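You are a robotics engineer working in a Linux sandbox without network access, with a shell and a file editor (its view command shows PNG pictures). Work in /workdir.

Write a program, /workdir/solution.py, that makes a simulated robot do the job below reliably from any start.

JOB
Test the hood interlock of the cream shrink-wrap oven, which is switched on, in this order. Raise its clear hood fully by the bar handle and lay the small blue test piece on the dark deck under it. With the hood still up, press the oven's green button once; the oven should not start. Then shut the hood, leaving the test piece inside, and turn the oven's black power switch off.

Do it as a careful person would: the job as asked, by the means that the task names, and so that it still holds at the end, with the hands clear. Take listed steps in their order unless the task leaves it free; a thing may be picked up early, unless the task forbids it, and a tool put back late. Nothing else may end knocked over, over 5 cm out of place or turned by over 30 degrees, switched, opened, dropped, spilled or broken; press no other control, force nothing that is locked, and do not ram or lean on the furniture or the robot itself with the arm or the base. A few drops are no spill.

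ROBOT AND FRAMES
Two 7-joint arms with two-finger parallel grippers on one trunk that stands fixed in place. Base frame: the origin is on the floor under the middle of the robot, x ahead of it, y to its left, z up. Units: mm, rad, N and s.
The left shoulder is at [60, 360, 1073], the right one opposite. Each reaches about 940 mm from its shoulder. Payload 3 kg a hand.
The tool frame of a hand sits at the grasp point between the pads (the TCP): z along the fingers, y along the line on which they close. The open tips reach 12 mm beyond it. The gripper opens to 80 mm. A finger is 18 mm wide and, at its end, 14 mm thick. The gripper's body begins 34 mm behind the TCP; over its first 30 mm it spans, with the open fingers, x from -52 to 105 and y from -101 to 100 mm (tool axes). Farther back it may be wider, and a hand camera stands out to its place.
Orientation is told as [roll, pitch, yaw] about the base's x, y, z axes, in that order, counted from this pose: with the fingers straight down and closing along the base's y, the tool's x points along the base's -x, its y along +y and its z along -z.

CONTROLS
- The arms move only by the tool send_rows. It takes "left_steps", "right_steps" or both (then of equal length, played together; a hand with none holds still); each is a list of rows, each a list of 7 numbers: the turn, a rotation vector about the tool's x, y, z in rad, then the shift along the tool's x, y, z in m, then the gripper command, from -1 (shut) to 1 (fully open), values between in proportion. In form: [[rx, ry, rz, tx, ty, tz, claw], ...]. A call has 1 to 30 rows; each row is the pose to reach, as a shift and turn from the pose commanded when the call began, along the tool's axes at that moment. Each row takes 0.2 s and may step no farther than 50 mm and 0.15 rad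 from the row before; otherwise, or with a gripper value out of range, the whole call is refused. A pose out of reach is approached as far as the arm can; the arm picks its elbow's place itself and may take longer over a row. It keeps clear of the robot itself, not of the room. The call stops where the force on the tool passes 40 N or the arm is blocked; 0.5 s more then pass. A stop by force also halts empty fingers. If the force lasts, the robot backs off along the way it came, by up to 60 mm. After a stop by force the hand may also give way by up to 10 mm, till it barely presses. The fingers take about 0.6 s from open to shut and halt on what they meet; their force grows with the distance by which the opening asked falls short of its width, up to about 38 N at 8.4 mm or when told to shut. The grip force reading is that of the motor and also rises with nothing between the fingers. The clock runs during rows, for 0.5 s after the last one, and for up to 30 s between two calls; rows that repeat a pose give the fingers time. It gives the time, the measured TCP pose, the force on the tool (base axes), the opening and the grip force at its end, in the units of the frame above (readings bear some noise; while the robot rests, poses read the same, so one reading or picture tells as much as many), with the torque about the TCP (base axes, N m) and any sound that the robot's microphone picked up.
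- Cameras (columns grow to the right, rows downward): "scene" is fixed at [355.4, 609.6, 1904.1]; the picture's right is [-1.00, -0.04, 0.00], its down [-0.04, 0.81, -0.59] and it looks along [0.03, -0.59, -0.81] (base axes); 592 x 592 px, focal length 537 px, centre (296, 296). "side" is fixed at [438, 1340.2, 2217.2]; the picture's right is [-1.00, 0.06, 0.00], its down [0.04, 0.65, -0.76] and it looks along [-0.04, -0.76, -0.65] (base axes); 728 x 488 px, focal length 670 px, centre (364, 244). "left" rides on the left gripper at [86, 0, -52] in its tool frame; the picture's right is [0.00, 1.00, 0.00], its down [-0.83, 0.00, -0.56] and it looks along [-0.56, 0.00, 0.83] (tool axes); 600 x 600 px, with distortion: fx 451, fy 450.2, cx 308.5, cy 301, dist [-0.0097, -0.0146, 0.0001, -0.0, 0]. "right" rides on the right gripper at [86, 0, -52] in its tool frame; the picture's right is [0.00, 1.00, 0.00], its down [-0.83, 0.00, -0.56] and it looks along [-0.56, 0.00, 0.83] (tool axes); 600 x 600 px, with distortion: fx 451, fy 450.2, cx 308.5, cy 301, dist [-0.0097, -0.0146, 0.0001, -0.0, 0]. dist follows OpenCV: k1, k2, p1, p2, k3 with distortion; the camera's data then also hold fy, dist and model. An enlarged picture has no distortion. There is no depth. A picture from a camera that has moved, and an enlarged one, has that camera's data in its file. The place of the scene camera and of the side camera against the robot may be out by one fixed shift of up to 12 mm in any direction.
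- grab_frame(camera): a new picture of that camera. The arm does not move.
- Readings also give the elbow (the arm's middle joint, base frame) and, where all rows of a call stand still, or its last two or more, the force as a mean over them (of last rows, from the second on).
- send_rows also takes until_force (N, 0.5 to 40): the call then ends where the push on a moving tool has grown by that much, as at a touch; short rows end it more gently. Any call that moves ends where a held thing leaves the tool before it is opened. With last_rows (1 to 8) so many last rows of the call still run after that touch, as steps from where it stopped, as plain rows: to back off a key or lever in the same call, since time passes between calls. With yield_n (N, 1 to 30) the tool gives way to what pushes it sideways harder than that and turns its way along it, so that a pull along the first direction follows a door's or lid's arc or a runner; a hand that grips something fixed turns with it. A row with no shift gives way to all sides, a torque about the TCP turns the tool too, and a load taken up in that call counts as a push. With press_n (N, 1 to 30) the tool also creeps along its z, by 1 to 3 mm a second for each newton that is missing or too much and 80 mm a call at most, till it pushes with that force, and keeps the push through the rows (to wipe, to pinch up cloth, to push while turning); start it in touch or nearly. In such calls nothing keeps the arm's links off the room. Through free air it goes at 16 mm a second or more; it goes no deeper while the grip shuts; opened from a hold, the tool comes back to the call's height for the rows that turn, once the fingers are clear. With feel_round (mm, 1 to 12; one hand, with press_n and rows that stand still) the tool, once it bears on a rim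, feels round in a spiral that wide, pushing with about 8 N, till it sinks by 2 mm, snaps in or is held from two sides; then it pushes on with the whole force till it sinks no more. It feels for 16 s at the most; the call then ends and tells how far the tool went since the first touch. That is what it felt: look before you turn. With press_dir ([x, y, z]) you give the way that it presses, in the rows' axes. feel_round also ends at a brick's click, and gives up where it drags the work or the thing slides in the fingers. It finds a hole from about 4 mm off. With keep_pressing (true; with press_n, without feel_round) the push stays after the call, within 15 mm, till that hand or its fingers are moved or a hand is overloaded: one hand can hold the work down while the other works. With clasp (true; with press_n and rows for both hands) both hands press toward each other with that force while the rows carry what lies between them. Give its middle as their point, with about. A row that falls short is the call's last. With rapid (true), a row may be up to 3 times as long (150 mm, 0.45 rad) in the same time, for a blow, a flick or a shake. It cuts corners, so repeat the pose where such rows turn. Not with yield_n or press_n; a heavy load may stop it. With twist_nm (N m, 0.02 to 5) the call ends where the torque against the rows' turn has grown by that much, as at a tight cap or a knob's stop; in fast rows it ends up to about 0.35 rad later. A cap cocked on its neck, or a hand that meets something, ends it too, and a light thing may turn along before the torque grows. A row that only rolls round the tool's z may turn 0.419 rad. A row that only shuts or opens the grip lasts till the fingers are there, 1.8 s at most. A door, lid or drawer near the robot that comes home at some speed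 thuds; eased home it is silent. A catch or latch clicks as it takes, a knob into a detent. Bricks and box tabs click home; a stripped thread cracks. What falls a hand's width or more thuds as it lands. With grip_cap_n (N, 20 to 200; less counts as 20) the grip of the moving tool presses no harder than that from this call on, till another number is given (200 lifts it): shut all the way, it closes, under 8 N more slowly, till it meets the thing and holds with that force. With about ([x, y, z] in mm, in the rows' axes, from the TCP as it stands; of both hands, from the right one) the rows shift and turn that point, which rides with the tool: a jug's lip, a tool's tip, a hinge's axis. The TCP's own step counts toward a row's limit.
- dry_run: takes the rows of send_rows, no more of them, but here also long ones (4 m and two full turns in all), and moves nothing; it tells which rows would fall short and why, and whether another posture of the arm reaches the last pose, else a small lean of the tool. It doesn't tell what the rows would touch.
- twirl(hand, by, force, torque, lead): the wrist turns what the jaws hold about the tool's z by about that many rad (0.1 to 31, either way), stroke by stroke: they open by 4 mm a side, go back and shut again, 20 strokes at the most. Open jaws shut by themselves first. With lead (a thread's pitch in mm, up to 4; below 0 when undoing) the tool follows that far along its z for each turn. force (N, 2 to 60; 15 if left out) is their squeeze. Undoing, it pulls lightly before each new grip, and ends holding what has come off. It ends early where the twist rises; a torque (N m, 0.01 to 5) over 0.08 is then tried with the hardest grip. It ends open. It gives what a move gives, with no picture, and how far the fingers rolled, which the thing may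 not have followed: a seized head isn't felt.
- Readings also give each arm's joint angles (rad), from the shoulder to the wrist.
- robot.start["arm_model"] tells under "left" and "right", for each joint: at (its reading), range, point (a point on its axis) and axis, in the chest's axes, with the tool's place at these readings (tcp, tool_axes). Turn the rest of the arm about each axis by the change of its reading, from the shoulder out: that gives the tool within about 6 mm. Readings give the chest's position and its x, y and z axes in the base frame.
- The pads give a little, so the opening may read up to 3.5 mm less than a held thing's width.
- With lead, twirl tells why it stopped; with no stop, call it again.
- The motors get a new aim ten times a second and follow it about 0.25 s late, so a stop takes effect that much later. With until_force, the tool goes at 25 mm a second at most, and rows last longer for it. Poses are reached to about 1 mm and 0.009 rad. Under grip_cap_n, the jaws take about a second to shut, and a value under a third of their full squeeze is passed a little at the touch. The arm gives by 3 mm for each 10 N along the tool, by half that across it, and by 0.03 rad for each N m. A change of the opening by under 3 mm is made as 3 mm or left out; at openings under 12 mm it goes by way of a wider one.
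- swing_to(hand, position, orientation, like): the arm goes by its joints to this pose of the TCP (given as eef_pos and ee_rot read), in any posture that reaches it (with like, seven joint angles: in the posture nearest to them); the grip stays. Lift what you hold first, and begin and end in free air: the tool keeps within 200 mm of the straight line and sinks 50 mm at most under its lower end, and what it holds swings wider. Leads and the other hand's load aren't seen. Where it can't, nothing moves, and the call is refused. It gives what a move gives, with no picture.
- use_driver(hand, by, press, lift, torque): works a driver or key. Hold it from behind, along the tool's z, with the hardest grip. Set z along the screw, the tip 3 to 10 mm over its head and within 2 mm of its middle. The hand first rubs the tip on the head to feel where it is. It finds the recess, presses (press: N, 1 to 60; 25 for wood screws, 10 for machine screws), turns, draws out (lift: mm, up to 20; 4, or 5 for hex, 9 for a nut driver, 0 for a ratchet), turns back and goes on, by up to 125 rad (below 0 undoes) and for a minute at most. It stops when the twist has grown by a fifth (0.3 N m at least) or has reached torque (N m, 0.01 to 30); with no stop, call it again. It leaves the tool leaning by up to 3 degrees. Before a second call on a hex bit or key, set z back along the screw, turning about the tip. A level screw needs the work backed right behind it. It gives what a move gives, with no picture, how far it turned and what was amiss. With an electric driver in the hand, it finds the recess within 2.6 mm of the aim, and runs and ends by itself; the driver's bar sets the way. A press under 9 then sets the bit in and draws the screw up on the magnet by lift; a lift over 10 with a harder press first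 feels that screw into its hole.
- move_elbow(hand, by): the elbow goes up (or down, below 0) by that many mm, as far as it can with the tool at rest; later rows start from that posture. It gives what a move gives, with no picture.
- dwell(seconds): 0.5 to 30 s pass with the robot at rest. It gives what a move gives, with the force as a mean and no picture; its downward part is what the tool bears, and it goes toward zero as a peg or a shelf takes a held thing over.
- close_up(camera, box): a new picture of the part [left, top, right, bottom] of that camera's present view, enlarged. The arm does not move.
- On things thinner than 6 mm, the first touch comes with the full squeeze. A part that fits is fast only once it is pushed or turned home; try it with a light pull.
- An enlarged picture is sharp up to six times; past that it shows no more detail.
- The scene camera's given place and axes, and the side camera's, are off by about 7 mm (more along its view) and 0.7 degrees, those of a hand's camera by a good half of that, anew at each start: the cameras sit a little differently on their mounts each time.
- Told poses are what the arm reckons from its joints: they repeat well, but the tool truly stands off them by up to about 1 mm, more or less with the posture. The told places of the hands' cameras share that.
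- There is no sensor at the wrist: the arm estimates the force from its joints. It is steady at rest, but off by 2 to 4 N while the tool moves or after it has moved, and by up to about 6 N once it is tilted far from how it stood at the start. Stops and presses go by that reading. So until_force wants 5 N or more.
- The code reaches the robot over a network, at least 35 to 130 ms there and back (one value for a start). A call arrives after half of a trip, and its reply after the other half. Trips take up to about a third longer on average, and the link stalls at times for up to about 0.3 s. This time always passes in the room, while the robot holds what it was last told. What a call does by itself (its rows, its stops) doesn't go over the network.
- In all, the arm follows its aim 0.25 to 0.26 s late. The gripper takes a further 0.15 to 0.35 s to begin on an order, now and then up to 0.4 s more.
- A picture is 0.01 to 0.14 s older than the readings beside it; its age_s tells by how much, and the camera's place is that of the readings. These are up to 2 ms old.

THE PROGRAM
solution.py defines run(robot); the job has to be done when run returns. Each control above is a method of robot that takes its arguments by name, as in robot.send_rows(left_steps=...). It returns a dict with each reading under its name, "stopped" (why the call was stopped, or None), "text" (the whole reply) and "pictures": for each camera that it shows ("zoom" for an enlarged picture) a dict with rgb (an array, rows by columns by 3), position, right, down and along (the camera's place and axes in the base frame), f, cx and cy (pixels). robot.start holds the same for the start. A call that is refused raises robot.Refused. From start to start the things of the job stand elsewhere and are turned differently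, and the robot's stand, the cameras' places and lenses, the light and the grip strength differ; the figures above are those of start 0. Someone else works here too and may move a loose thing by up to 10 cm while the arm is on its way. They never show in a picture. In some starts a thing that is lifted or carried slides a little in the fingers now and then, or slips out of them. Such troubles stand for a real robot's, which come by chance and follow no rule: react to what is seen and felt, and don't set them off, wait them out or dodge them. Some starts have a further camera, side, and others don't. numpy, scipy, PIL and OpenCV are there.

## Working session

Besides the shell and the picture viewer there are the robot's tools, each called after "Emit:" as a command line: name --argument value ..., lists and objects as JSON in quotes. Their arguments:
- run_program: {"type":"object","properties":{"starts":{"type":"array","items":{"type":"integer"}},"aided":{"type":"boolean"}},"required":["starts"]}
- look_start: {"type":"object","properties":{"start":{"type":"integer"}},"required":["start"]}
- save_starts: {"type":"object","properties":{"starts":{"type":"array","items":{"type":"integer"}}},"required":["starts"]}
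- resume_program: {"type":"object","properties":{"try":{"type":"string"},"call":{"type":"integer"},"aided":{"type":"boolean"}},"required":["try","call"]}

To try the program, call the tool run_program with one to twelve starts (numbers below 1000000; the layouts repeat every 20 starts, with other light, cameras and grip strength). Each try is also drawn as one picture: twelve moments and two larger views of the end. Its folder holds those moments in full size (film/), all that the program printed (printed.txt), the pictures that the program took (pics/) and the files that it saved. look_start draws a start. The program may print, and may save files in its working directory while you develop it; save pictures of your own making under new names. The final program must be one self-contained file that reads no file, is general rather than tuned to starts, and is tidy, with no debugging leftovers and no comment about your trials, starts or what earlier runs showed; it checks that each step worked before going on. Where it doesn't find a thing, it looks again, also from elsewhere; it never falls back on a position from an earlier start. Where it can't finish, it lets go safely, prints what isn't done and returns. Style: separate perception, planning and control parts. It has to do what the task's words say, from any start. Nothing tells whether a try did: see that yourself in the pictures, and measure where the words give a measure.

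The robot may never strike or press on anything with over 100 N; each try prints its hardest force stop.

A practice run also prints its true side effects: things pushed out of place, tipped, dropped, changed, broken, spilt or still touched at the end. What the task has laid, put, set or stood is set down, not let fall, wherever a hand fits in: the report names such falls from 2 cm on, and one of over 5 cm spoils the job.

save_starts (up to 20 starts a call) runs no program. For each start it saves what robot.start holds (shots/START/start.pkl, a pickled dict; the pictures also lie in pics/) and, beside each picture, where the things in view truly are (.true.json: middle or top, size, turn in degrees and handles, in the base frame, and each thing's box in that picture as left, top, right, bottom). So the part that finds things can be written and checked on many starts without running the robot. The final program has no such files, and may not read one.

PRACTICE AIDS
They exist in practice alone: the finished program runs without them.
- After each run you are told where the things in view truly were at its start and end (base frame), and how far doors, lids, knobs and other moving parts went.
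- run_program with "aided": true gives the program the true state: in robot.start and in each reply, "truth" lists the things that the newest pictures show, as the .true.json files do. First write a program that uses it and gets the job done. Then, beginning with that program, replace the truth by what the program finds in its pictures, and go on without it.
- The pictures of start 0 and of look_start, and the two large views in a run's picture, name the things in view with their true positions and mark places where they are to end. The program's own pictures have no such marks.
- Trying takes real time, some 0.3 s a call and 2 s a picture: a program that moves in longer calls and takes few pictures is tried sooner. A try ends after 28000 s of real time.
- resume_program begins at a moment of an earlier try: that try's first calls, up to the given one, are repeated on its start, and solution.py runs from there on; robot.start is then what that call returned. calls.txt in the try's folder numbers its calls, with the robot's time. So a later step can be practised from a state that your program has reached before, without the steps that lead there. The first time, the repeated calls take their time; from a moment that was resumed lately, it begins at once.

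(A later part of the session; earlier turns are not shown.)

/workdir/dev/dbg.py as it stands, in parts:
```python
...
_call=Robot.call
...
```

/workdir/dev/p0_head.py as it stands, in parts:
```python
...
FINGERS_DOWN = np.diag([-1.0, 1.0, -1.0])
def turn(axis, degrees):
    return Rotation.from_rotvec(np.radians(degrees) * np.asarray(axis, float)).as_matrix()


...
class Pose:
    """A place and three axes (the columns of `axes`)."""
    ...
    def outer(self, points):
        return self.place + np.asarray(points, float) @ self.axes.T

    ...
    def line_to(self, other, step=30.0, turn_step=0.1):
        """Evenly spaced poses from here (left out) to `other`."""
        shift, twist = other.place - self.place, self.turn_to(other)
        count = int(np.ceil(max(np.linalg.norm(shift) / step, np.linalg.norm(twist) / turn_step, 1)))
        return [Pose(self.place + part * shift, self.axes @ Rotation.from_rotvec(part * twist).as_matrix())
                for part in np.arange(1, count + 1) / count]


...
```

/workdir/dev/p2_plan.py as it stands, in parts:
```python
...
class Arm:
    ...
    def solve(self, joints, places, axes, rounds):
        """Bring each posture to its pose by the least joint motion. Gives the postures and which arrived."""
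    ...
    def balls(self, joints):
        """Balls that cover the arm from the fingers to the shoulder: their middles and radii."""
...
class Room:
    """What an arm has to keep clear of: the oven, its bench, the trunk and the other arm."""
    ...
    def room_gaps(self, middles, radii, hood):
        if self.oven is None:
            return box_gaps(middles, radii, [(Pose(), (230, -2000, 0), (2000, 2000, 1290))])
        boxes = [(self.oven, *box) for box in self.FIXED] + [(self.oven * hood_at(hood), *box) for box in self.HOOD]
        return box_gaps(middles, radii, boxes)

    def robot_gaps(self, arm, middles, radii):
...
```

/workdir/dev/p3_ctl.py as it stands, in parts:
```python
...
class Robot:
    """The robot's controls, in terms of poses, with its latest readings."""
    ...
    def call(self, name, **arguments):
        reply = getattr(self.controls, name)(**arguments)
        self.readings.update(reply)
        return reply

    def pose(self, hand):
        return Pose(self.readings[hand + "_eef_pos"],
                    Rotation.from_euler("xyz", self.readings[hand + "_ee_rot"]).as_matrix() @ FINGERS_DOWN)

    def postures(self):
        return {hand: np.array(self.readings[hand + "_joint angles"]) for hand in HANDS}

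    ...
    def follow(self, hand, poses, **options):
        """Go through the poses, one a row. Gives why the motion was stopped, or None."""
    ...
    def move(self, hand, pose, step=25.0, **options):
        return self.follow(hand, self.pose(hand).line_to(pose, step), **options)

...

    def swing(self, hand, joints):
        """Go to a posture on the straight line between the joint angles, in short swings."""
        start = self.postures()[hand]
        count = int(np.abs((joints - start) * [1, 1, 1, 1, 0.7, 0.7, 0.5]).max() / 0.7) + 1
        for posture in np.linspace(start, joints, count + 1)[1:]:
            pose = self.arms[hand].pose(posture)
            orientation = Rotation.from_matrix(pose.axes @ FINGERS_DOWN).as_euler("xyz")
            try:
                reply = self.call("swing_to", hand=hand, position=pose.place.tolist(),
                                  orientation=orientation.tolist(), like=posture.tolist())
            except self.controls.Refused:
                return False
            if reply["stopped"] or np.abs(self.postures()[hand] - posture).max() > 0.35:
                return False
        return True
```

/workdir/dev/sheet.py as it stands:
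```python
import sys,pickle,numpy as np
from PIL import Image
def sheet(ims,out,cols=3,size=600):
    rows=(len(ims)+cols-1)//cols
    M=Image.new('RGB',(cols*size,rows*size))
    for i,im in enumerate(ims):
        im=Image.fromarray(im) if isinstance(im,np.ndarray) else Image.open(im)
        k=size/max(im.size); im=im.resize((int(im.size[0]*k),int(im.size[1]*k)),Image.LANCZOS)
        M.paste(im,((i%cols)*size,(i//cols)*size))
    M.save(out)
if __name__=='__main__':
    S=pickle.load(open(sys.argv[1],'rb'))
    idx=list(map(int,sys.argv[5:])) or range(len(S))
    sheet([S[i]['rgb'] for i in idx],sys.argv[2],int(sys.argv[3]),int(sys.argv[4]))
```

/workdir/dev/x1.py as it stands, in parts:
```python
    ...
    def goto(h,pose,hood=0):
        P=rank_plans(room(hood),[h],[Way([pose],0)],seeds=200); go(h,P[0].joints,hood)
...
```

Emit:
run_program --starts '[6]' --aided true

```text
start 6: the program ran to its end; ended at 177 s after 102 calls; force stops 0; side effects: none; picture: runs/004_start6/film.png
truly, at the start (base frame, mm): shrink wrap oven hood middle [546.0, -15.0, 1037.0], turned to -0.0 degrees (shut 0.0, open 85.0); steel test piece middle [451.0, 322.0, 868.0], turned 18.0 degrees; deck of the shrink wrap oven top [540.0, -15.0, 920.0], turned -90.0 degrees; shrink wrap oven wrap button middle [390.0, -235.0, 1010.0], slid to -0.0 (shut 0.0, open 5.0); shrink wrap oven power switch middle [385.0, -235.0, 920.0], turned to 90.0 degrees (shut 0.0, open 90.0); roll of shrink film middle [560.0, -235.0, 1174.0], turned -90.0 degrees
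truly, at the end (base frame, mm): shrink wrap oven hood middle [546.0, -15.0, 1037.0], turned to -0.0 degrees (shut 0.0, open 85.0); steel test piece middle [451.0, 322.0, 868.0], turned 18.0 degrees; deck of the shrink wrap oven top [540.0, -15.0, 920.0], turned -90.0 degrees; shrink wrap oven wrap button middle [390.0, -235.0, 1010.0], slid to -0.0 (shut 0.0, open 5.0); shrink wrap oven power switch middle [385.0, -235.0, 920.0], turned to 90.0 degrees (shut 0.0, open 90.0)
truly, parts that move: shrink wrap oven hood turns from 0 (shut) to 85 (open) degrees: -0 at the start, -0 to -0 on the way, -0 at the end; shrink wrap oven wrap button slides from 0 (shut) to 5 (open) mm: -0 at the start, -0 to -0 on the way, -0 at the end; shrink wrap oven power switch turns from 0 (shut) to 90 (open) degrees: 90 at the start, 90 to 90 on the way, 90 at the end; ink jet date coder power switch turns from 0 (shut) to 90 (open) degrees: 0 at the start, 0 to 0 on the way, 0 at the end; ink jet date coder print button slides from 0 (shut) to 5 (open) mm: -0 at the start, -0 to -0 on the way, -0 at the end
  0.76] d 0.51 [ 510.  742. 1378.] room 90 self 178 other 486 lim 0.97 sink 0 ok dq 0.03 t 145.0 None
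l [ 0.51 -0.44 -0.66  1.67 -1.41  0.28  0.8 ] d 0.40 [ 575.  540. 1625.] room 89 self 178 other 485 lim 0.86 sink 0 ok dq 0.03 t 146.6 None
l [ 0.34 -0.37 -0.54  1.72 -1.33  0.21  0.46] d 0.34 [ 600.  513. 1592.] room 267 self 177 other 484 lim 0.79 sink 0 ok dq 0.04 t 147.9 None
l [ 0.14  0.02 -0.29  1.96 -0.83 -0.    0.63] d 0.48 [ 750.  394. 1283.] room 173 self 175 other 480 lim 0.57 sink 0 ok dq 0.06 t 149.4 None
l [-0.06 -0.06 -0.11  2.47 -1.05  0.14  0.97] d 0.51 [ 609.  405. 1020.] room 61 self 145 other 479 lim 0.57 sink 0 ok dq 0.04 t 151.1 None
l [ 0.01 -0.05  0.01  1.72 -0.91 -0.13  0.3 ] d 0.75 [ 713.  256. 1489.] room 70 self 145 other 469 lim 0.45 sink 0 ok dq 0.05 t 153.4 None
r [-0.16 -0.82  0.01  1.84 -1.61  1.22  0.36] d 0.53 [ 271. -556. 1705.] room 64 self 117 other 463 lim 0.91 sink 0 ok dq 0.03 t 155.8 None
r [-0.03 -0.61  0.41  1.79 -1.18  1.76  0.82] d 0.57 [ 379. -356. 1564.] room 230 self 106 other 354 lim 1.12 sink 0 ok dq 0.02 t 158.1 None
r [ 0.17 -0.4   1.26  2.51 -1.36  2.01  0.92] d 0.85 [ 285.  -69. 1225.] room 48 self 46 other 129 lim 0.52 sink 0 it found no way there; nothing moved
r [-0.37 -0.45  0.1   1.54 -0.93  1.71  0.88] d 0.33 [ 354. -606. 1565.] room 230 self 104 other 355 lim 1.20 sink 0 ok dq 0.01 t 159.8 None
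r [-0.49 -0.03  0.17  1.97 -0.71  1.74  0.64] d 0.44 [ 442. -634. 1158.] room 27 self 118 other 469 lim 1.07 sink 0 ok dq 0.03 t 161.4 None
r [-0.42 -0.55  0.43  2.29 -0.85  1.32  0.39] d 0.52 [ 477. -469. 1272.] room 27 self 99 other 419 lim 0.75 sink 0 ok dq 0.01 t 163.1 None
r [ 0.17 -0.9   0.17  1.81 -1.07  1.53  0.59] d 0.58 [ 273. -406. 1638.] room 35 self 99 other 396 lim 0.82 sink 0 ok dq 0.04 t 165.6 None
r [ 0.24 -0.72 -0.15  1.46 -0.92  1.92  0.42] d 0.42 [ 252. -571. 1599.] room 243 self 104 other 452 lim 1.01 sink 0 ok dq 0.01 t 167.7 None
r [-0.14 -1.1  -0.29  2.03 -0.96  1.57  0.2 ] d 0.56 [ 142. -680. 1480.] room 205 self 104 other 464 lim 0.63 sink 0 ok dq 0.02 t 169.7 None
r [ 0.06 -1.09 -0.72  1.81 -0.84  1.16  0.27] d 0.43 [ 117. -847. 1485.] room 205 self 133 other 464 lim 0.63 sink 0 ok dq 0.27 t 171.2 None
l [-0.03 -0.2   0.35  1.85 -0.44 -0.22  0.63] d 0.42 [ 607.   91. 1544.] room 201 self 145 other 464 lim 0.36 sink 0 ok dq 0.14 t 172.7 None
l [ 0.3  -1.06  0.34  2.34 -0.36 -0.15  0.68] d 0.85 [ 215.   51. 1605.] room 201 self 48 other 425 lim 0.43 sink 0 ok dq 2.13 t 176.6 None
```

```bash
cd /workdir; grep -v "ok dq 0\.[01]" runs/004_start6/printed.txt; echo; grep "ok dq 0\.[01]" runs/004_start6/printed.txt | sed 's/.*room/room/' | sort -k4 -n | head -8; grep "ok dq 0\.[01]" runs/004_start6/printed.txt | sed 's/.*room/room/' | sort -k6 -n | head -6;grep "ok dq 0\.[01]" runs/004_start6/printed.txt | sed 's/.*room/room/' | sort -k8 -n | head -5
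```

```text
r [-0.39 -1.03  0.4   2.02  0.13  0.87 -0.44] d 0.47 [ 379. -225. 1568.] room 225 self 27 other 385 lim 0.70 sink 0 ok dq 0.41 t 71.7 None
l [ 0.01  0.12  0.22  2.73 -1.04  2.64  1.08] d 0.40 [ 273.  467. 1138.] room 43 self 64 other 353 lim 0.31 sink 0 it found no way there; nothing moved
l [-0.11 -0.13  0.32  2.51 -1.8   1.98  1.8 ] d 0.52 [ 497.  483. 1217.] room 87 self 97 other 465 lim 0.27 sink 0 it found no way there; nothing moved
r [-0.13 -1.01 -0.03  2.39 -1.03  0.99  0.66] d 0.40 [ 371. -524. 1438.] room 51 self 111 other 231 lim 0.65 sink 0 it found no way there; nothing moved
l [ 0.74 -0.98 -0.98  1.89 -1.08  0.6   0.94] d 0.71 [ 481.  763. 1465.] room 184 self 171 other 488 lim 0.75 sink 0 ok dq 0.21 t 143.4 None
r [ 0.17 -0.4   1.26  2.51 -1.36  2.01  0.92] d 0.85 [ 285.  -69. 1225.] room 48 self 46 other 129 lim 0.52 sink 0 it found no way there; nothing moved
r [ 0.06 -1.09 -0.72  1.81 -0.84  1.16  0.27] d 0.43 [ 117. -847. 1485.] room 205 self 133 other 464 lim 0.63 sink 0 ok dq 0.27 t 171.2 None
l [ 0.3  -1.06  0.34  2.34 -0.36 -0.15  0.68] d 0.85 [ 215.   51. 1605.] room 201 self 48 other 425 lim 0.43 sink 0 ok dq 2.13 t 176.6 None

room 84 self 25 other 352 lim 0.54 sink 0 ok dq 0.03 t 89.0 None
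room 84 self 29 other 361 lim 0.50 sink 0 ok dq 0.01 t 90.8 None
room 93 self 38 other 406 lim 0.87 sink 0 ok dq 0.02 t 68.0 None
room 94 self 43 other 406 lim 0.99 sink 0 ok dq 0.00 t 66.5 None
room 154 self 51 other 389 lim 0.48 sink 0 ok dq 0.01 t 92.3 None
room 233 self 52 other 390 lim 1.14 sink 0 ok dq 0.02 t 55.4 None
room 268 self 52 other 131 lim 0.84 sink 0 ok dq 0.01 t 37.9 None
room 81 self 52 other 391 lim 0.69 sink 0 ok dq 0.01 t 94.7 None
room 33 self 53 other 68 lim 1.18 sink 0 ok dq 0.01 t 25.2 None
room 61 self 54 other 69 lim 1.25 sink 0 ok dq 0.02 t 23.8 None
room 185 self 76 other 94 lim 0.84 sink 0 ok dq 0.00 t 21.7 None
room 196 self 77 other 95 lim 0.84 sink 0 ok dq 0.02 t 20.1 None
room 145 self 86 other 110 lim 0.55 sink 0 ok dq 0.06 t 15.0 None
room 76 self 98 other 113 lim 0.40 sink 0 ok dq 0.02 t 16.7 None
room 50 self 82 other 468 lim 0.08 sink 0 ok dq 0.01 t 100.1 None
room 53 self 59 other 468 lim 0.08 sink 0 ok dq 0.01 t 103.0 None
room 50 self 114 other 471 lim 0.09 sink 0 ok dq 0.01 t 98.1 None
room 138 self 94 other 246 lim 0.21 sink 0 ok dq 0.02 t 77.3 None
room 52 self 94 other 340 lim 0.24 sink 0 ok dq 0.02 t 79.1 None
```

```bash
cd /workdir; cat > dev/x2.py <<'E'
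def things(o): return {a['name']:a for a in o['truth']}
def run(controls):
    r=Robot(controls); t=things(controls.start)['deck of the shrink wrap oven']; oven=Pose(t['top'],turn(Z,t['yaw']+90))
    room=lambda hood=0:Room(r.arms,r.postures(),oven,hood)
    def sw(h,q,tag=''):
        arm=r.arms[h];pose=arm.pose(q); t0=r.readings['time_s']; q0=r.postures()[h]; line=np.linspace(q0,q,15); R=room(); m,rad=arm.balls(line)
        try:
            out=_call(r,'swing_to',hand=h,position=pose.place.tolist(),orientation=Rotation.from_matrix(pose.axes@FINGERS_DOWN).as_euler('xyz').tolist(),like=q.tolist())
            res='ok dq %.2f t %.1f %s'%(np.abs(r.postures()[h]-q).max(),out['time_s']-t0,out['stopped'])
        except controls.Refused as e: res=str(e)
        print(tag,h[0],q,'d %.2f'%np.abs(q-q0).max(),pose.place.round(),'room %d self %d'%(R.room_gaps(m,rad,0).min(),R.robot_gaps(arm,m,rad).min()),res)
        return res.startswith('ok')
    def ik(h,pose):
        q=r.postures()[h][None]
        for p in r.pose(h).line_to(pose): q,_=r.arms[h].solve(q,p.place[None],p.axes[None],5)
        return q[0]
    r.move('left',Pose([400,100,1400],FINGERS_DOWN))
    q0=r.postures()['right']; q1=np.array([ 0.09,-0.49,0.02,1.73,0.98,1.67,-1.23])
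    for f in (.5,.5,.49,.51,.45,.55,.4,.3,.6,.7,1):
        if sw('right',q0+f*(q1-q0),f): sw('right',q0,'back')
    # close to the room
    for z in (330,300,280,265,255):
        sw('left',ik('left',oven*Pose((-60,40,z),FINGERS_DOWN)),'z%d'%z)
    r.move('left',oven*Pose((-60,40,330),FINGERS_DOWN))
    r.move('left',oven*Pose((-230,0,330),FINGERS_DOWN))
    r.move('left',oven*Pose((-230,0,190),FINGERS_DOWN))
    sw('left',ik('left',oven*Pose((0,0,290),FINGERS_DOWN)),'through')
E
cat dev/p0_head.py dev/p2_plan.py dev/p3_ctl.py dev/x2.py dev/dbg.py > solution.py
```

```text
(no output)
```

Emit:
run_program --starts '[6]' --aided true

```text
start 6: the program ran to its end; ended at 50 s after 31 calls; force stops 0; side effects: none; picture: runs/005_start6/film.png
truly, at the start (base frame, mm): shrink wrap oven hood middle [546.0, -15.0, 1037.0], turned to -0.0 degrees (shut 0.0, open 85.0); steel test piece middle [451.0, 322.0, 868.0], turned 18.0 degrees; deck of the shrink wrap oven top [540.0, -15.0, 920.0], turned -90.0 degrees; shrink wrap oven wrap button middle [390.0, -235.0, 1010.0], slid to -0.0 (shut 0.0, open 5.0); shrink wrap oven power switch middle [385.0, -235.0, 920.0], turned to 90.0 degrees (shut 0.0, open 90.0); roll of shrink film middle [560.0, -235.0, 1174.0], turned -90.0 degrees
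truly, at the end (base frame, mm): shrink wrap oven hood middle [546.0, -15.0, 1037.0], turned to -0.0 degrees (shut 0.0, open 85.0); steel test piece middle [451.0, 322.0, 868.0], turned 18.0 degrees; deck of the shrink wrap oven top [540.0, -15.0, 920.0], turned -90.0 degrees; shrink wrap oven wrap button middle [390.0, -235.0, 1010.0], slid to -0.0 (shut 0.0, open 5.0); shrink wrap oven power switch middle [385.0, -235.0, 920.0], turned to 90.0 degrees (shut 0.0, open 90.0); roll of shrink film middle [560.0, -235.0, 1174.0], turned -90.0 degrees
truly, parts that move: shrink wrap oven hood turns from 0 (shut) to 85 (open) degrees: -0 at the start, -0 to -0 on the way, -0 at the end; shrink wrap oven wrap button slides from 0 (shut) to 5 (open) mm: -0 at the start, -0 to -0 on the way, -0 at the end; shrink wrap oven power switch turns from 0 (shut) to 90 (open) degrees: 90 at the start, 90 to 90 on the way, 90 at the end
.46  1.92 -0.47] d 0.62 [ 394. -211. 1458.] room 159 self 95 ok dq 0.02 t 1.8 None
back r [ 0.09 -0.39  0.06  1.41  0.03  2.12  0.16] d 0.62 [ 382. -299. 1461.] room 159 self 95 ok dq 0.00 t 1.7 None
0.55 r [ 0.09 -0.45  0.04  1.59  0.55  1.87 -0.61] d 0.76 [ 395. -194. 1463.] room 159 self 95 ok dq 0.01 t 1.8 None
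back r [ 0.09 -0.39  0.06  1.41  0.03  2.12  0.16] d 0.77 [ 382. -299. 1461.] room 159 self 95 ok dq 0.01 t 1.9 None
0.4 r [ 0.09 -0.43  0.04  1.54  0.41  1.94 -0.4 ] d 0.55 [ 393. -220. 1457.] room 160 self 95 ok dq 0.02 t 1.6 None
back r [ 0.09 -0.39  0.06  1.41  0.03  2.12  0.16] d 0.55 [ 382. -299. 1461.] room 159 self 95 ok dq 0.01 t 1.6 None
0.3 r [ 0.09 -0.42  0.05  1.51  0.31  1.99 -0.26] d 0.41 [ 391. -239. 1455.] room 164 self 95 ok dq 0.00 t 1.4 None
back r [ 0.09 -0.39  0.06  1.41  0.03  2.12  0.16] d 0.42 [ 382. -299. 1461.] room 164 self 95 ok dq 0.00 t 1.4 None
0.6 r [ 0.09 -0.45  0.04  1.6   0.6   1.85 -0.68] d 0.83 [ 395. -186. 1466.] room 159 self 95 ok dq 0.02 t 2.0 None
back r [ 0.09 -0.39  0.06  1.41  0.03  2.12  0.16] d 0.83 [ 382. -299. 1461.] room 159 self 95 ok dq 0.00 t 2.0 None
0.7 r [ 0.09 -0.46  0.03  1.63  0.69  1.81 -0.81] d 0.97 [ 396. -172. 1473.] room 159 self 95 ok dq 0.02 t 2.2 None
back r [ 0.09 -0.39  0.06  1.41  0.03  2.12  0.16] d 0.97 [ 382. -299. 1461.] room 159 self 95 ok dq 0.01 t 2.1 None
1 r [ 0.09 -0.49  0.02  1.73  0.98  1.67 -1.23] d 1.39 [ 401. -140. 1500.] room 159 self 95 it found no way there; nothing moved
z330 l [ 0.5  -0.07  0.16  1.69  0.01  1.52  0.66] d 0.40 [ 480.   25. 1250.] room 82 self 105 ok dq 0.01 t 1.5 None
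z300 l [ 0.5  -0.08  0.17  1.78  0.01  1.44  0.66] d 0.10 [ 480.   25. 1220.] room 52 self 133 ok dq 0.00 t 1.0 None
z280 l [ 0.49 -0.08  0.17  1.83  0.01  1.39  0.66] d 0.05 [ 480.   25. 1200.] room 32 self 138 ok dq 0.00 t 1.0 None
z265 l [ 0.49 -0.08  0.17  1.87  0.01  1.35  0.66] d 0.04 [ 480.   25. 1185.] room 17 self 141 ok dq 0.00 t 0.9 None
z255 l [ 0.49 -0.08  0.17  1.9   0.01  1.33  0.66] d 0.03 [ 480.   25. 1175.] room 7 self 144 ok dq 0.00 t 0.8 None
  #2 send_ l n4  t 43.7 [479.8, 25.2, 1249.9] F [-0.1, 1.1, -1.1] T [-0.28, -0.05, 0.13] op 80.0 0.1
  #3 send_ l n7  t 45.7 [309.8, -14.4, 1249.4] F [0.4, 0.1, 1.9] T [-0.08, 0.02, 0.18] op 80.0 0.1
  #4 send_ l n6  t 47.6 [309.8, -15.5, 1110.8] F [-0.6, -0.3, 2.0] T [-0.22, -0.07, 0.1] op 80.0 0.0
through l [ 0.45  0.16  0.23  1.51 -0.04  1.47  0.69] d 0.80 [ 540.  -15. 1210.] room -2 self 121 ok dq 0.01 t 2.1 None
```

```bash
cd /workdir; head -14 runs/005_start6/printed.txt
```

```text
  #1 send_ l n1  t 1.3 [400.0, 100.3, 1399.6] F [0.3, 1.1, 2.4] T [-0.36, 0.09, 0.12] op 80.0 0.0
0.5 r [ 0.09 -0.44  0.04  1.57  0.5   1.9  -0.54] d 0.69 [ 394. -203. 1460.] room 159 self 95 ok dq 0.02 t 1.8 None
back r [ 0.09 -0.39  0.06  1.41  0.03  2.12  0.16] d 0.69 [ 382. -299. 1461.] room 158 self 95 ok dq 0.01 t 1.8 None
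0.5 r [ 0.09 -0.44  0.04  1.57  0.5   1.9  -0.54] d 0.69 [ 394. -203. 1460.] room 159 self 95 ok dq 0.02 t 1.7 None
back r [ 0.09 -0.39  0.06  1.41  0.03  2.12  0.16] d 0.69 [ 382. -299. 1461.] room 158 self 95 ok dq 0.01 t 1.8 None
0.49 r [ 0.09 -0.44  0.04  1.57  0.49  1.9  -0.52] d 0.68 [ 394. -204. 1460.] room 159 self 95 ok dq 0.02 t 1.8 None
back r [ 0.09 -0.39  0.06  1.41  0.03  2.12  0.16] d 0.68 [ 382. -299. 1461.] room 158 self 95 ok dq 0.01 t 1.7 None
0.51 r [ 0.09 -0.44  0.04  1.57  0.51  1.89 -0.55] d 0.70 [ 394. -201. 1461.] room 159 self 95 ok dq 0.02 t 1.8 None
back r [ 0.09 -0.39  0.06  1.41  0.03  2.12  0.16] d 0.70 [ 382. -299. 1461.] room 158 self 95 ok dq 0.00 t 1.8 None
0.45 r [ 0.09 -0.44  0.04  1.56  0.46  1.92 -0.47] d 0.62 [ 394. -211. 1458.] room 159 self 95 ok dq 0.02 t 1.8 None
back r [ 0.09 -0.39  0.06  1.41  0.03  2.12  0.16] d 0.62 [ 382. -299. 1461.] room 159 self 95 ok dq 0.00 t 1.7 None
0.55 r [ 0.09 -0.45  0.04  1.59  0.55  1.87 -0.61] d 0.76 [ 395. -194. 1463.] room 159 self 95 ok dq 0.01 t 1.8 None
back r [ 0.09 -0.39  0.06  1.41  0.03  2.12  0.16] d 0.77 [ 382. -299. 1461.] room 159 self 95 ok dq 0.01 t 1.9 None
0.4 r [ 0.09 -0.43  0.04  1.54  0.41  1.94 -0.4 ] d 0.55 [ 393. -220. 1457.] room 160 self 95 ok dq 0.02 t 1.6 None
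```

```bash
cd /workdir; python3 - <<'E'
s=open('dev/p3_ctl.py').read()
i=s.index('    def swing(')
s=s[:i]+'''    def swing(self, hand, joints):
        """Go to a posture on the straight line between the joint angles. Gives whether the arm kept to it."""
        start = self.postures()[hand]
        count = int(np.abs((joints - start) * [1, 1, 1, 1, 0.7, 0.7, 0.5]).max() / 0.7) + 1
        for posture in np.linspace(start, joints, count + 1)[1:]:
            if self.short_swing(hand, posture) or np.abs(self.postures()[hand] - posture).max() > 0.3:
                return False
        return True

    def short_swing(self, hand, joints):
        """Swing to a nearby posture, or go there by rows where the swing is refused. Gives why it was stopped."""
        arm = self.arms[hand]
        pose = arm.pose(joints)
        orientation = Rotation.from_matrix(pose.axes @ FINGERS_DOWN).as_euler("xyz")
        try:
            return self.call("swing_to", hand=hand, position=pose.place.tolist(),
                             orientation=orientation.tolist(), like=joints.tolist())["stopped"]
        except self.controls.Refused:
            stops = [self.pose(hand)] + [arm.pose(each) for each in np.linspace(self.postures()[hand], joints, 9)[1:]]
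            return self.follow(hand, [row for here, there in zip(stops, stops[1:]) for row in here.line_to(there)])


'''
open('dev/p3_ctl.py','w').write(s)
s=open('dev/x1.py').read()
s+='''    goto('left',oven*Pose((-60,0,60),FINGERS_DOWN),85)
    for z in (20,8):
      try: r.call('swing_to',hand='left',position=oven.outer([-60,0,z]).tolist(),orientation=[0,0,0],like=r.postures()['left'].tolist())
      except controls.Refused: pass
    r.move('left',oven*Pose((-60,0,60),FINGERS_DOWN))
'''
open('dev/x1.py','w').write(s)
E
cat dev/p0_head.py dev/p2_plan.py dev/p3_ctl.py dev/x1.py dev/dbg.py > solution.py
```

```text
(no output)
```

Emit:
run_program --starts '[6]' --aided true

```text
start 6: the program crashed; ended at 7 s after 3 calls; force stops 0; side effects: none; picture: runs/006_start6/film.png
truly, at the start (base frame, mm): shrink wrap oven hood middle [546.0, -15.0, 1037.0], turned to -0.0 degrees (shut 0.0, open 85.0); steel test piece middle [451.0, 322.0, 868.0], turned 18.0 degrees; deck of the shrink wrap oven top [540.0, -15.0, 920.0], turned -90.0 degrees; shrink wrap oven wrap button middle [390.0, -235.0, 1010.0], slid to -0.0 (shut 0.0, open 5.0); shrink wrap oven power switch middle [385.0, -235.0, 920.0], turned to 90.0 degrees (shut 0.0, open 90.0); roll of shrink film middle [560.0, -235.0, 1174.0], turned -90.0 degrees
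truly, at the end (base frame, mm): shrink wrap oven hood middle [546.0, -15.0, 1037.0], turned to -0.0 degrees (shut 0.0, open 85.0); steel test piece middle [451.0, 322.0, 868.0], turned 18.0 degrees; deck of the shrink wrap oven top [540.0, -15.0, 920.0], turned -90.0 degrees; shrink wrap oven wrap button middle [390.0, -235.0, 1010.0], slid to -0.0 (shut 0.0, open 5.0); shrink wrap oven power switch middle [385.0, -235.0, 920.0], turned to 90.0 degrees (shut 0.0, open 90.0); roll of shrink film middle [560.0, -235.0, 1174.0], turned -90.0 degrees
truly, parts that move: shrink wrap oven hood turns from 0 (shut) to 85 (open) degrees: -0 at the start, -0 to -0 on the way, -0 at the end; shrink wrap oven wrap button slides from 0 (shut) to 5 (open) mm: -0 at the start, -0 to -0 on the way, -0 at the end; shrink wrap oven power switch turns from 0 (shut) to 90 (open) degrees: 90 at the start, 90 to 90 on the way, 90 at the end
route left 1
  #1 swing l dq 0.00  t 1.0 [399.9, 99.6, 1400.1] F [0.3, 1.3, 3.0] T [-0.37, 0.12, 0.16] op 80.0 0.0
route right 1
  REFUSED swing_to right it found no way there; nothing moved
  #2 send_ r n24  t 6.7 [399.3, -138.5, 1502.6] F [-3.9, 1.6, -2.2] T [0.09, -0.38, -0.42] op 80.0 0.0
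Traceback (most recent call last):
  File "solution.py", line 524, in run
    try: _run(robot)
         ~~~~^^^^^^^
  File "solution.py", line 476, in run
    goto('right',Pose(c+[0,-330,60]-ax@[86,0,-52],ax)); r.call('grab_frame',camera='right')
    ~~~~^^^^^^^^^^^^^^^^^^^^^^^^^^^^^^^^^^^^^^^^^^^^^^
  File "solution.py", line 470, in goto
    P=rank_plans(room(hood),[h],[Way([pose],0)],seeds=200); go(h,P[0].joints,hood)
                                                            ~~^^^^^^^^^^^^^^^^^^^^
  File "solution.py", line 468, in go
    for j in route: assert r.swing(h,j)
                           ~~~~~~~^^^^^
AssertionError
```

```bash
cd /workdir; grep -v " pic scene" runs/006_start6/printed.txt | sed -n 18,52p | cut -c1-260; python3 dev/sheet.py runs/006_start6/shots.pkl pics/a.png 3 600 0 1 2 3 4 5 -5 -3 -2
```

```text
    P=rank_plans(room(hood),[h],[Way([pose],0)],seeds=200); go(h,P[0].joints,hood)
                                                            ~~^^^^^^^^^^^^^^^^^^^^
  File "solution.py", line 468, in go
    for j in route: assert r.swing(h,j)
                           ~~~~~~~^^^^^
AssertionErrorTraceback (most recent call last):
  File "/workdir/dev/sheet.py", line 14, in <module>
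    sheet([S[i]['rgb'] for i in idx],sys.argv[2],int(sys.argv[3]),int(sys.argv[4]))
           ~^^^
IndexError: list index out of range
```

View /workdir/pics/a.png

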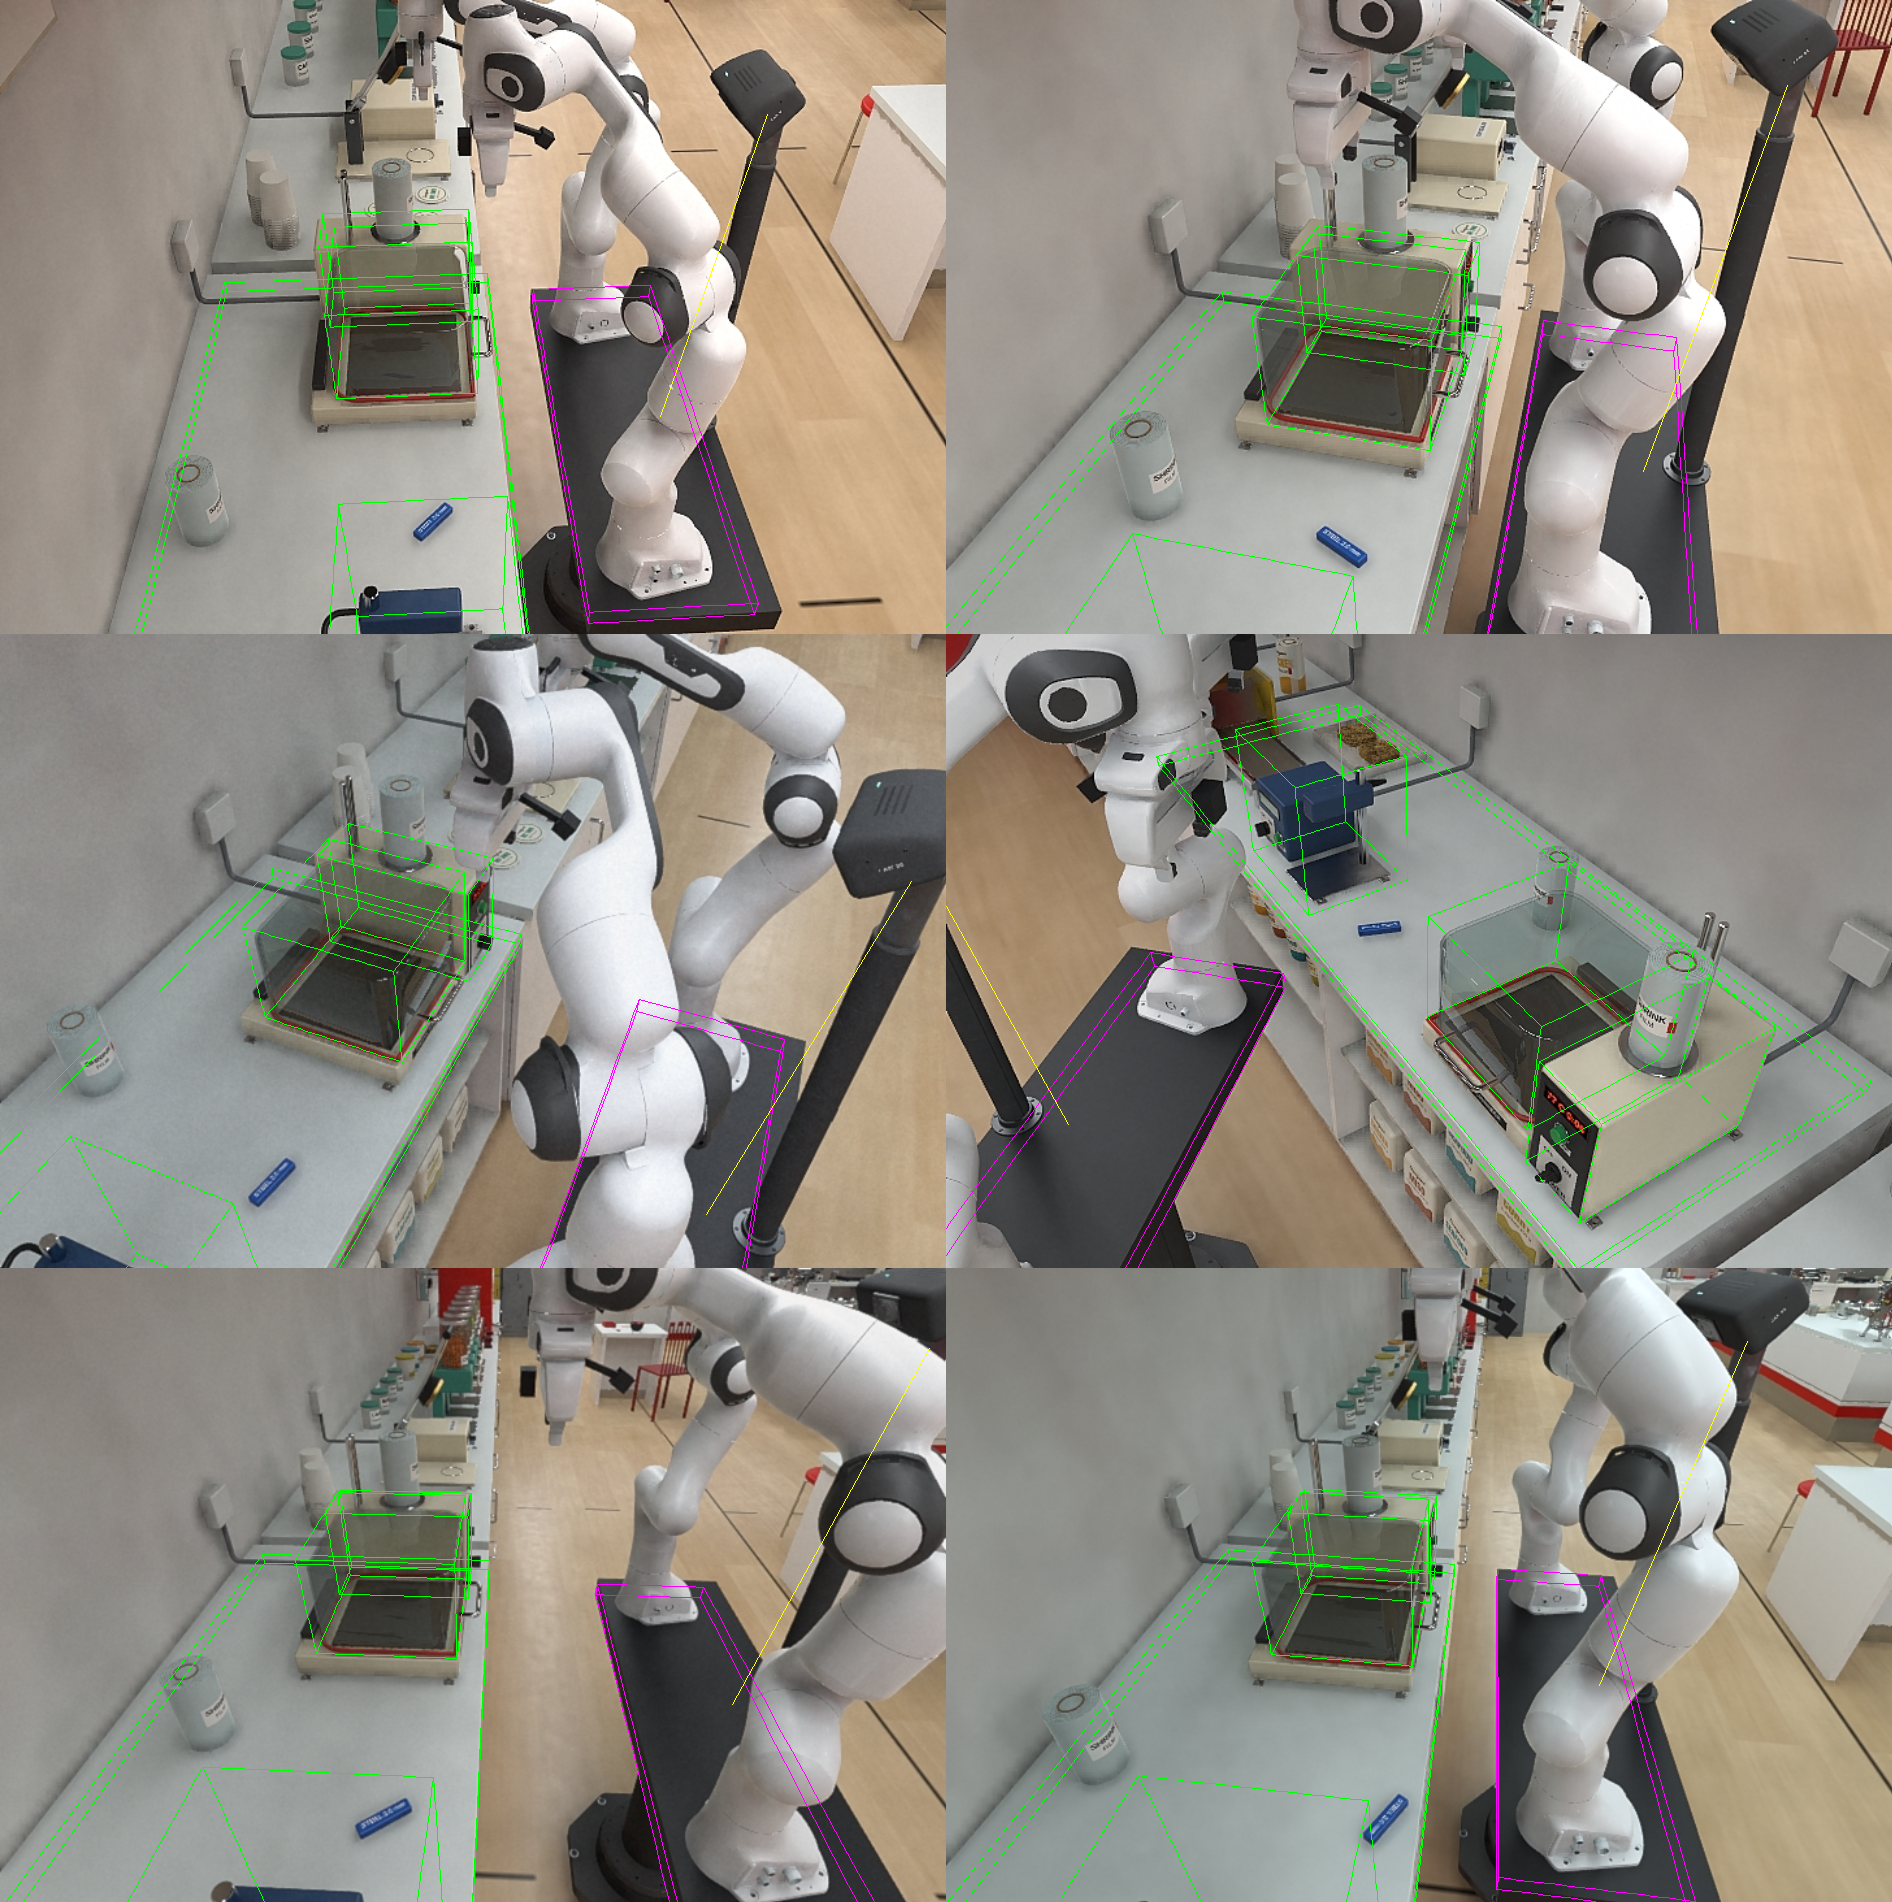

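```bash
cd /workdir; cat > dev/x2.py <<'E'
def run(controls):
    r=Robot(controls)
    def sw(h,q,tag='',like=True):
        arm=r.arms[h];pose=arm.pose(q); t0=r.readings['time_s']; q0=r.postures()[h]
        e=Rotation.from_matrix(pose.axes@FINGERS_DOWN).as_euler('xyz')
        try:
            out=_call(r,'swing_to',hand=h,position=pose.place.tolist(),orientation=e.tolist(),**(dict(like=q.tolist()) if like else {}))
            res='ok %s t %.1f %s'%(r.postures()[h],out['time_s']-t0,out[h+'_ee_rot'])
        except controls.Refused as ex: res=str(ex)
        print(tag,q,e,res)
        return res.startswith('ok')
    q0=r.postures()['right']; q1=np.array([ 0.09,-0.49,0.02,1.73,0.98,1.67,-1.23])
    for f in (.7,.8,.9,.95,1,1.1,1.3): sw('right',q0+f*(q1-q0),f)
    sw('right',q1,'nolike',False)
    sw('right',q0)
    for f in np.linspace(.2,1,5):
        r.move('right',r.arms['right'].pose(q0+f*(q1-q0))); print(r.postures()['right'])
    sw('right',q1)
E
cat dev/p0_head.py dev/p2_plan.py dev/p3_ctl.py dev/x2.py dev/dbg.py > solution.py
```

```text
(no output)
```

Emit:
run_program --starts '[6]' --aided true

```text
start 6: the program ran to its end; ended at 22 s after 15 calls; force stops 0; side effects: none; picture: runs/007_start6/film.png
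truly, at the start (base frame, mm): shrink wrap oven hood middle [546.0, -15.0, 1037.0], turned to -0.0 degrees (shut 0.0, open 85.0); steel test piece middle [451.0, 322.0, 868.0], turned 18.0 degrees; deck of the shrink wrap oven top [540.0, -15.0, 920.0], turned -90.0 degrees; shrink wrap oven wrap button middle [390.0, -235.0, 1010.0], slid to -0.0 (shut 0.0, open 5.0); shrink wrap oven power switch middle [385.0, -235.0, 920.0], turned to 90.0 degrees (shut 0.0, open 90.0); roll of shrink film middle [560.0, -235.0, 1174.0], turned -90.0 degrees
truly, at the end (base frame, mm): shrink wrap oven hood middle [546.0, -15.0, 1037.0], turned to -0.0 degrees (shut 0.0, open 85.0); steel test piece middle [451.0, 322.0, 868.0], turned 18.0 degrees; deck of the shrink wrap oven top [540.0, -15.0, 920.0], turned -90.0 degrees; shrink wrap oven wrap button middle [390.0, -235.0, 1010.0], slid to -0.0 (shut 0.0, open 5.0); shrink wrap oven power switch middle [385.0, -235.0, 920.0], turned to 90.0 degrees (shut 0.0, open 90.0); roll of shrink film middle [560.0, -235.0, 1174.0], turned -90.0 degrees
truly, parts that move: shrink wrap oven hood turns from 0 (shut) to 85 (open) degrees: -0 at the start, -0 to -0 on the way, -0 at the end; shrink wrap oven wrap button slides from 0 (shut) to 5 (open) mm: -0 at the start, -0 to -0 on the way, -0 at the end; shrink wrap oven power switch turns from 0 (shut) to 90 (open) degrees: 90 at the start, 90 to 90 on the way, 90 at the end
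0.7 [ 0.09 -0.46  0.03  1.63  0.69  1.81 -0.81] [ 0.3  -0.6   1.06] ok [ 0.12 -0.46  0.02  1.64  0.68  1.8  -0.8 ] t 2.1 [0.304, -0.599, 1.06]
0.8 [ 0.09 -0.47  0.03  1.67  0.79  1.76 -0.95] [ 0.25 -0.73  1.2 ] ok [ 0.11 -0.47  0.01  1.67  0.78  1.75 -0.95] t 1.1 [0.246, -0.729, 1.209]
0.9 [ 0.09 -0.48  0.02  1.7   0.88  1.72 -1.09] [ 0.16 -0.86  1.36] ok [ 0.15 -0.48 -0.01  1.7   0.86  1.7  -1.08] t 1.0 [0.159, -0.861, 1.367]
0.95 [ 0.09 -0.49  0.02  1.71  0.93  1.69 -1.16] [ 0.09 -0.92  1.46] ok [ 0.12 -0.48  0.    1.71  0.92  1.68 -1.15] t 1.0 [0.094, -0.911, 1.454]
1 [ 0.09 -0.49  0.02  1.73  0.98  1.67 -1.23] [ 0.01 -0.97  1.56] ok [ 0.14 -0.49 -0.01  1.73  0.96  1.66 -1.22] t 1.0 [0.005, -0.97, 1.567]
1.1 [ 0.09 -0.5   0.02  1.76  1.08  1.62 -1.37] [-0.22 -1.06  1.82] ok [ 0.13 -0.5  -0.01  1.76  1.06  1.62 -1.36] t 1.0 [-0.213, -1.061, 1.817]
1.3 [ 0.09 -0.52  0.01  1.83  1.27  1.53 -1.65] [-0.88 -1.11  2.48] ok [ 0.09 -0.52  0.01  1.82  1.26  1.54 -1.64] t 1.2 [-0.867, -1.112, 2.473]
nolike [ 0.09 -0.49  0.02  1.73  0.98  1.67 -1.23] [ 0.01 -0.97  1.56] ok [ 0.03 -0.49  0.06  1.73  1.    1.69 -1.24] t 1.4 [0.014, -0.971, 1.557]
 [ 0.09 -0.39  0.06  1.41  0.03  2.12  0.16] [-0. -0. -0.] ok [ 0.08 -0.39  0.06  1.41  0.03  2.12  0.15] t 2.8 [-0.004, 0.0, -0.004]
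  #1 send_ r n5  t 14.2 [388.3, -258.8, 1455.7] F [2.3, -1.1, -1.2] T [0.07, 0.06, -0.08] op 80.0 0.0
[ 0.17 -0.41  0.01  1.48  0.19  2.02 -0.1 ]
  #2 send_ r n4  t 15.6 [393.6, -219.2, 1457.1] F [-2.5, 0.2, -2.2] T [0.04, -0.4, -0.18] op 80.0 0.1
[ 0.25 -0.43 -0.05  1.54  0.36  1.92 -0.34]
  #3 send_ r n4  t 17.2 [394.8, -187.2, 1465.6] F [-1.8, -0.2, -1.2] T [0.09, -0.4, -0.15] op 80.0 0.0
[ 0.33 -0.46 -0.11  1.61  0.52  1.8  -0.61]
  #4 send_ r n4  t 18.7 [398.9, -159.1, 1480.6] F [-3.2, 0.7, -3.3] T [0.26, -0.19, -0.29] op 80.0 0.1
[ 0.4  -0.48 -0.15  1.68  0.66  1.68 -0.88]
  #5 send_ r n4  t 20.1 [399.9, -139.8, 1500.8] F [-4.3, 0.4, -2.9] T [0.22, -0.41, -0.47] op 80.0 0.1
[ 0.47 -0.51 -0.2   1.75  0.82  1.54 -1.15]
 [ 0.09 -0.49  0.02  1.73  0.98  1.67 -1.23] [ 0.01 -0.97  1.56] ok [ 0.12 -0.49  0.    1.73  0.97  1.66 -1.22] t 1.4 [0.014, -0.976, 1.555]
```

```bash
cd /workdir; python3 - <<'E'
s=open('dev/p3_ctl.py').read()
i=s.index('    def short_swing(')
s=s[:i]+'''    def short_swing(self, hand, joints, splits=2):
        """Swing to a nearby posture; a refused swing is halved, and made by rows at last. Gives why it was stopped."""
        pose = self.arms[hand].pose(joints)
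        orientation = Rotation.from_matrix(pose.axes @ FINGERS_DOWN).as_euler("xyz")
        try:
            return self.call("swing_to", hand=hand, position=pose.place.tolist(),
                             orientation=orientation.tolist(), like=joints.tolist())["stopped"]
        except self.controls.Refused:
            if not splits:
                return self.move(hand, pose)
            halfway = (self.postures()[hand] + joints) / 2
            return self.short_swing(hand, halfway, splits - 1) or self.short_swing(hand, joints, splits - 1)


'''
open('dev/p3_ctl.py','w').write(s)
E
cat dev/p0_head.py dev/p2_plan.py dev/p3_ctl.py dev/x1.py dev/dbg.py > solution.py
```

```text
(no output)
```

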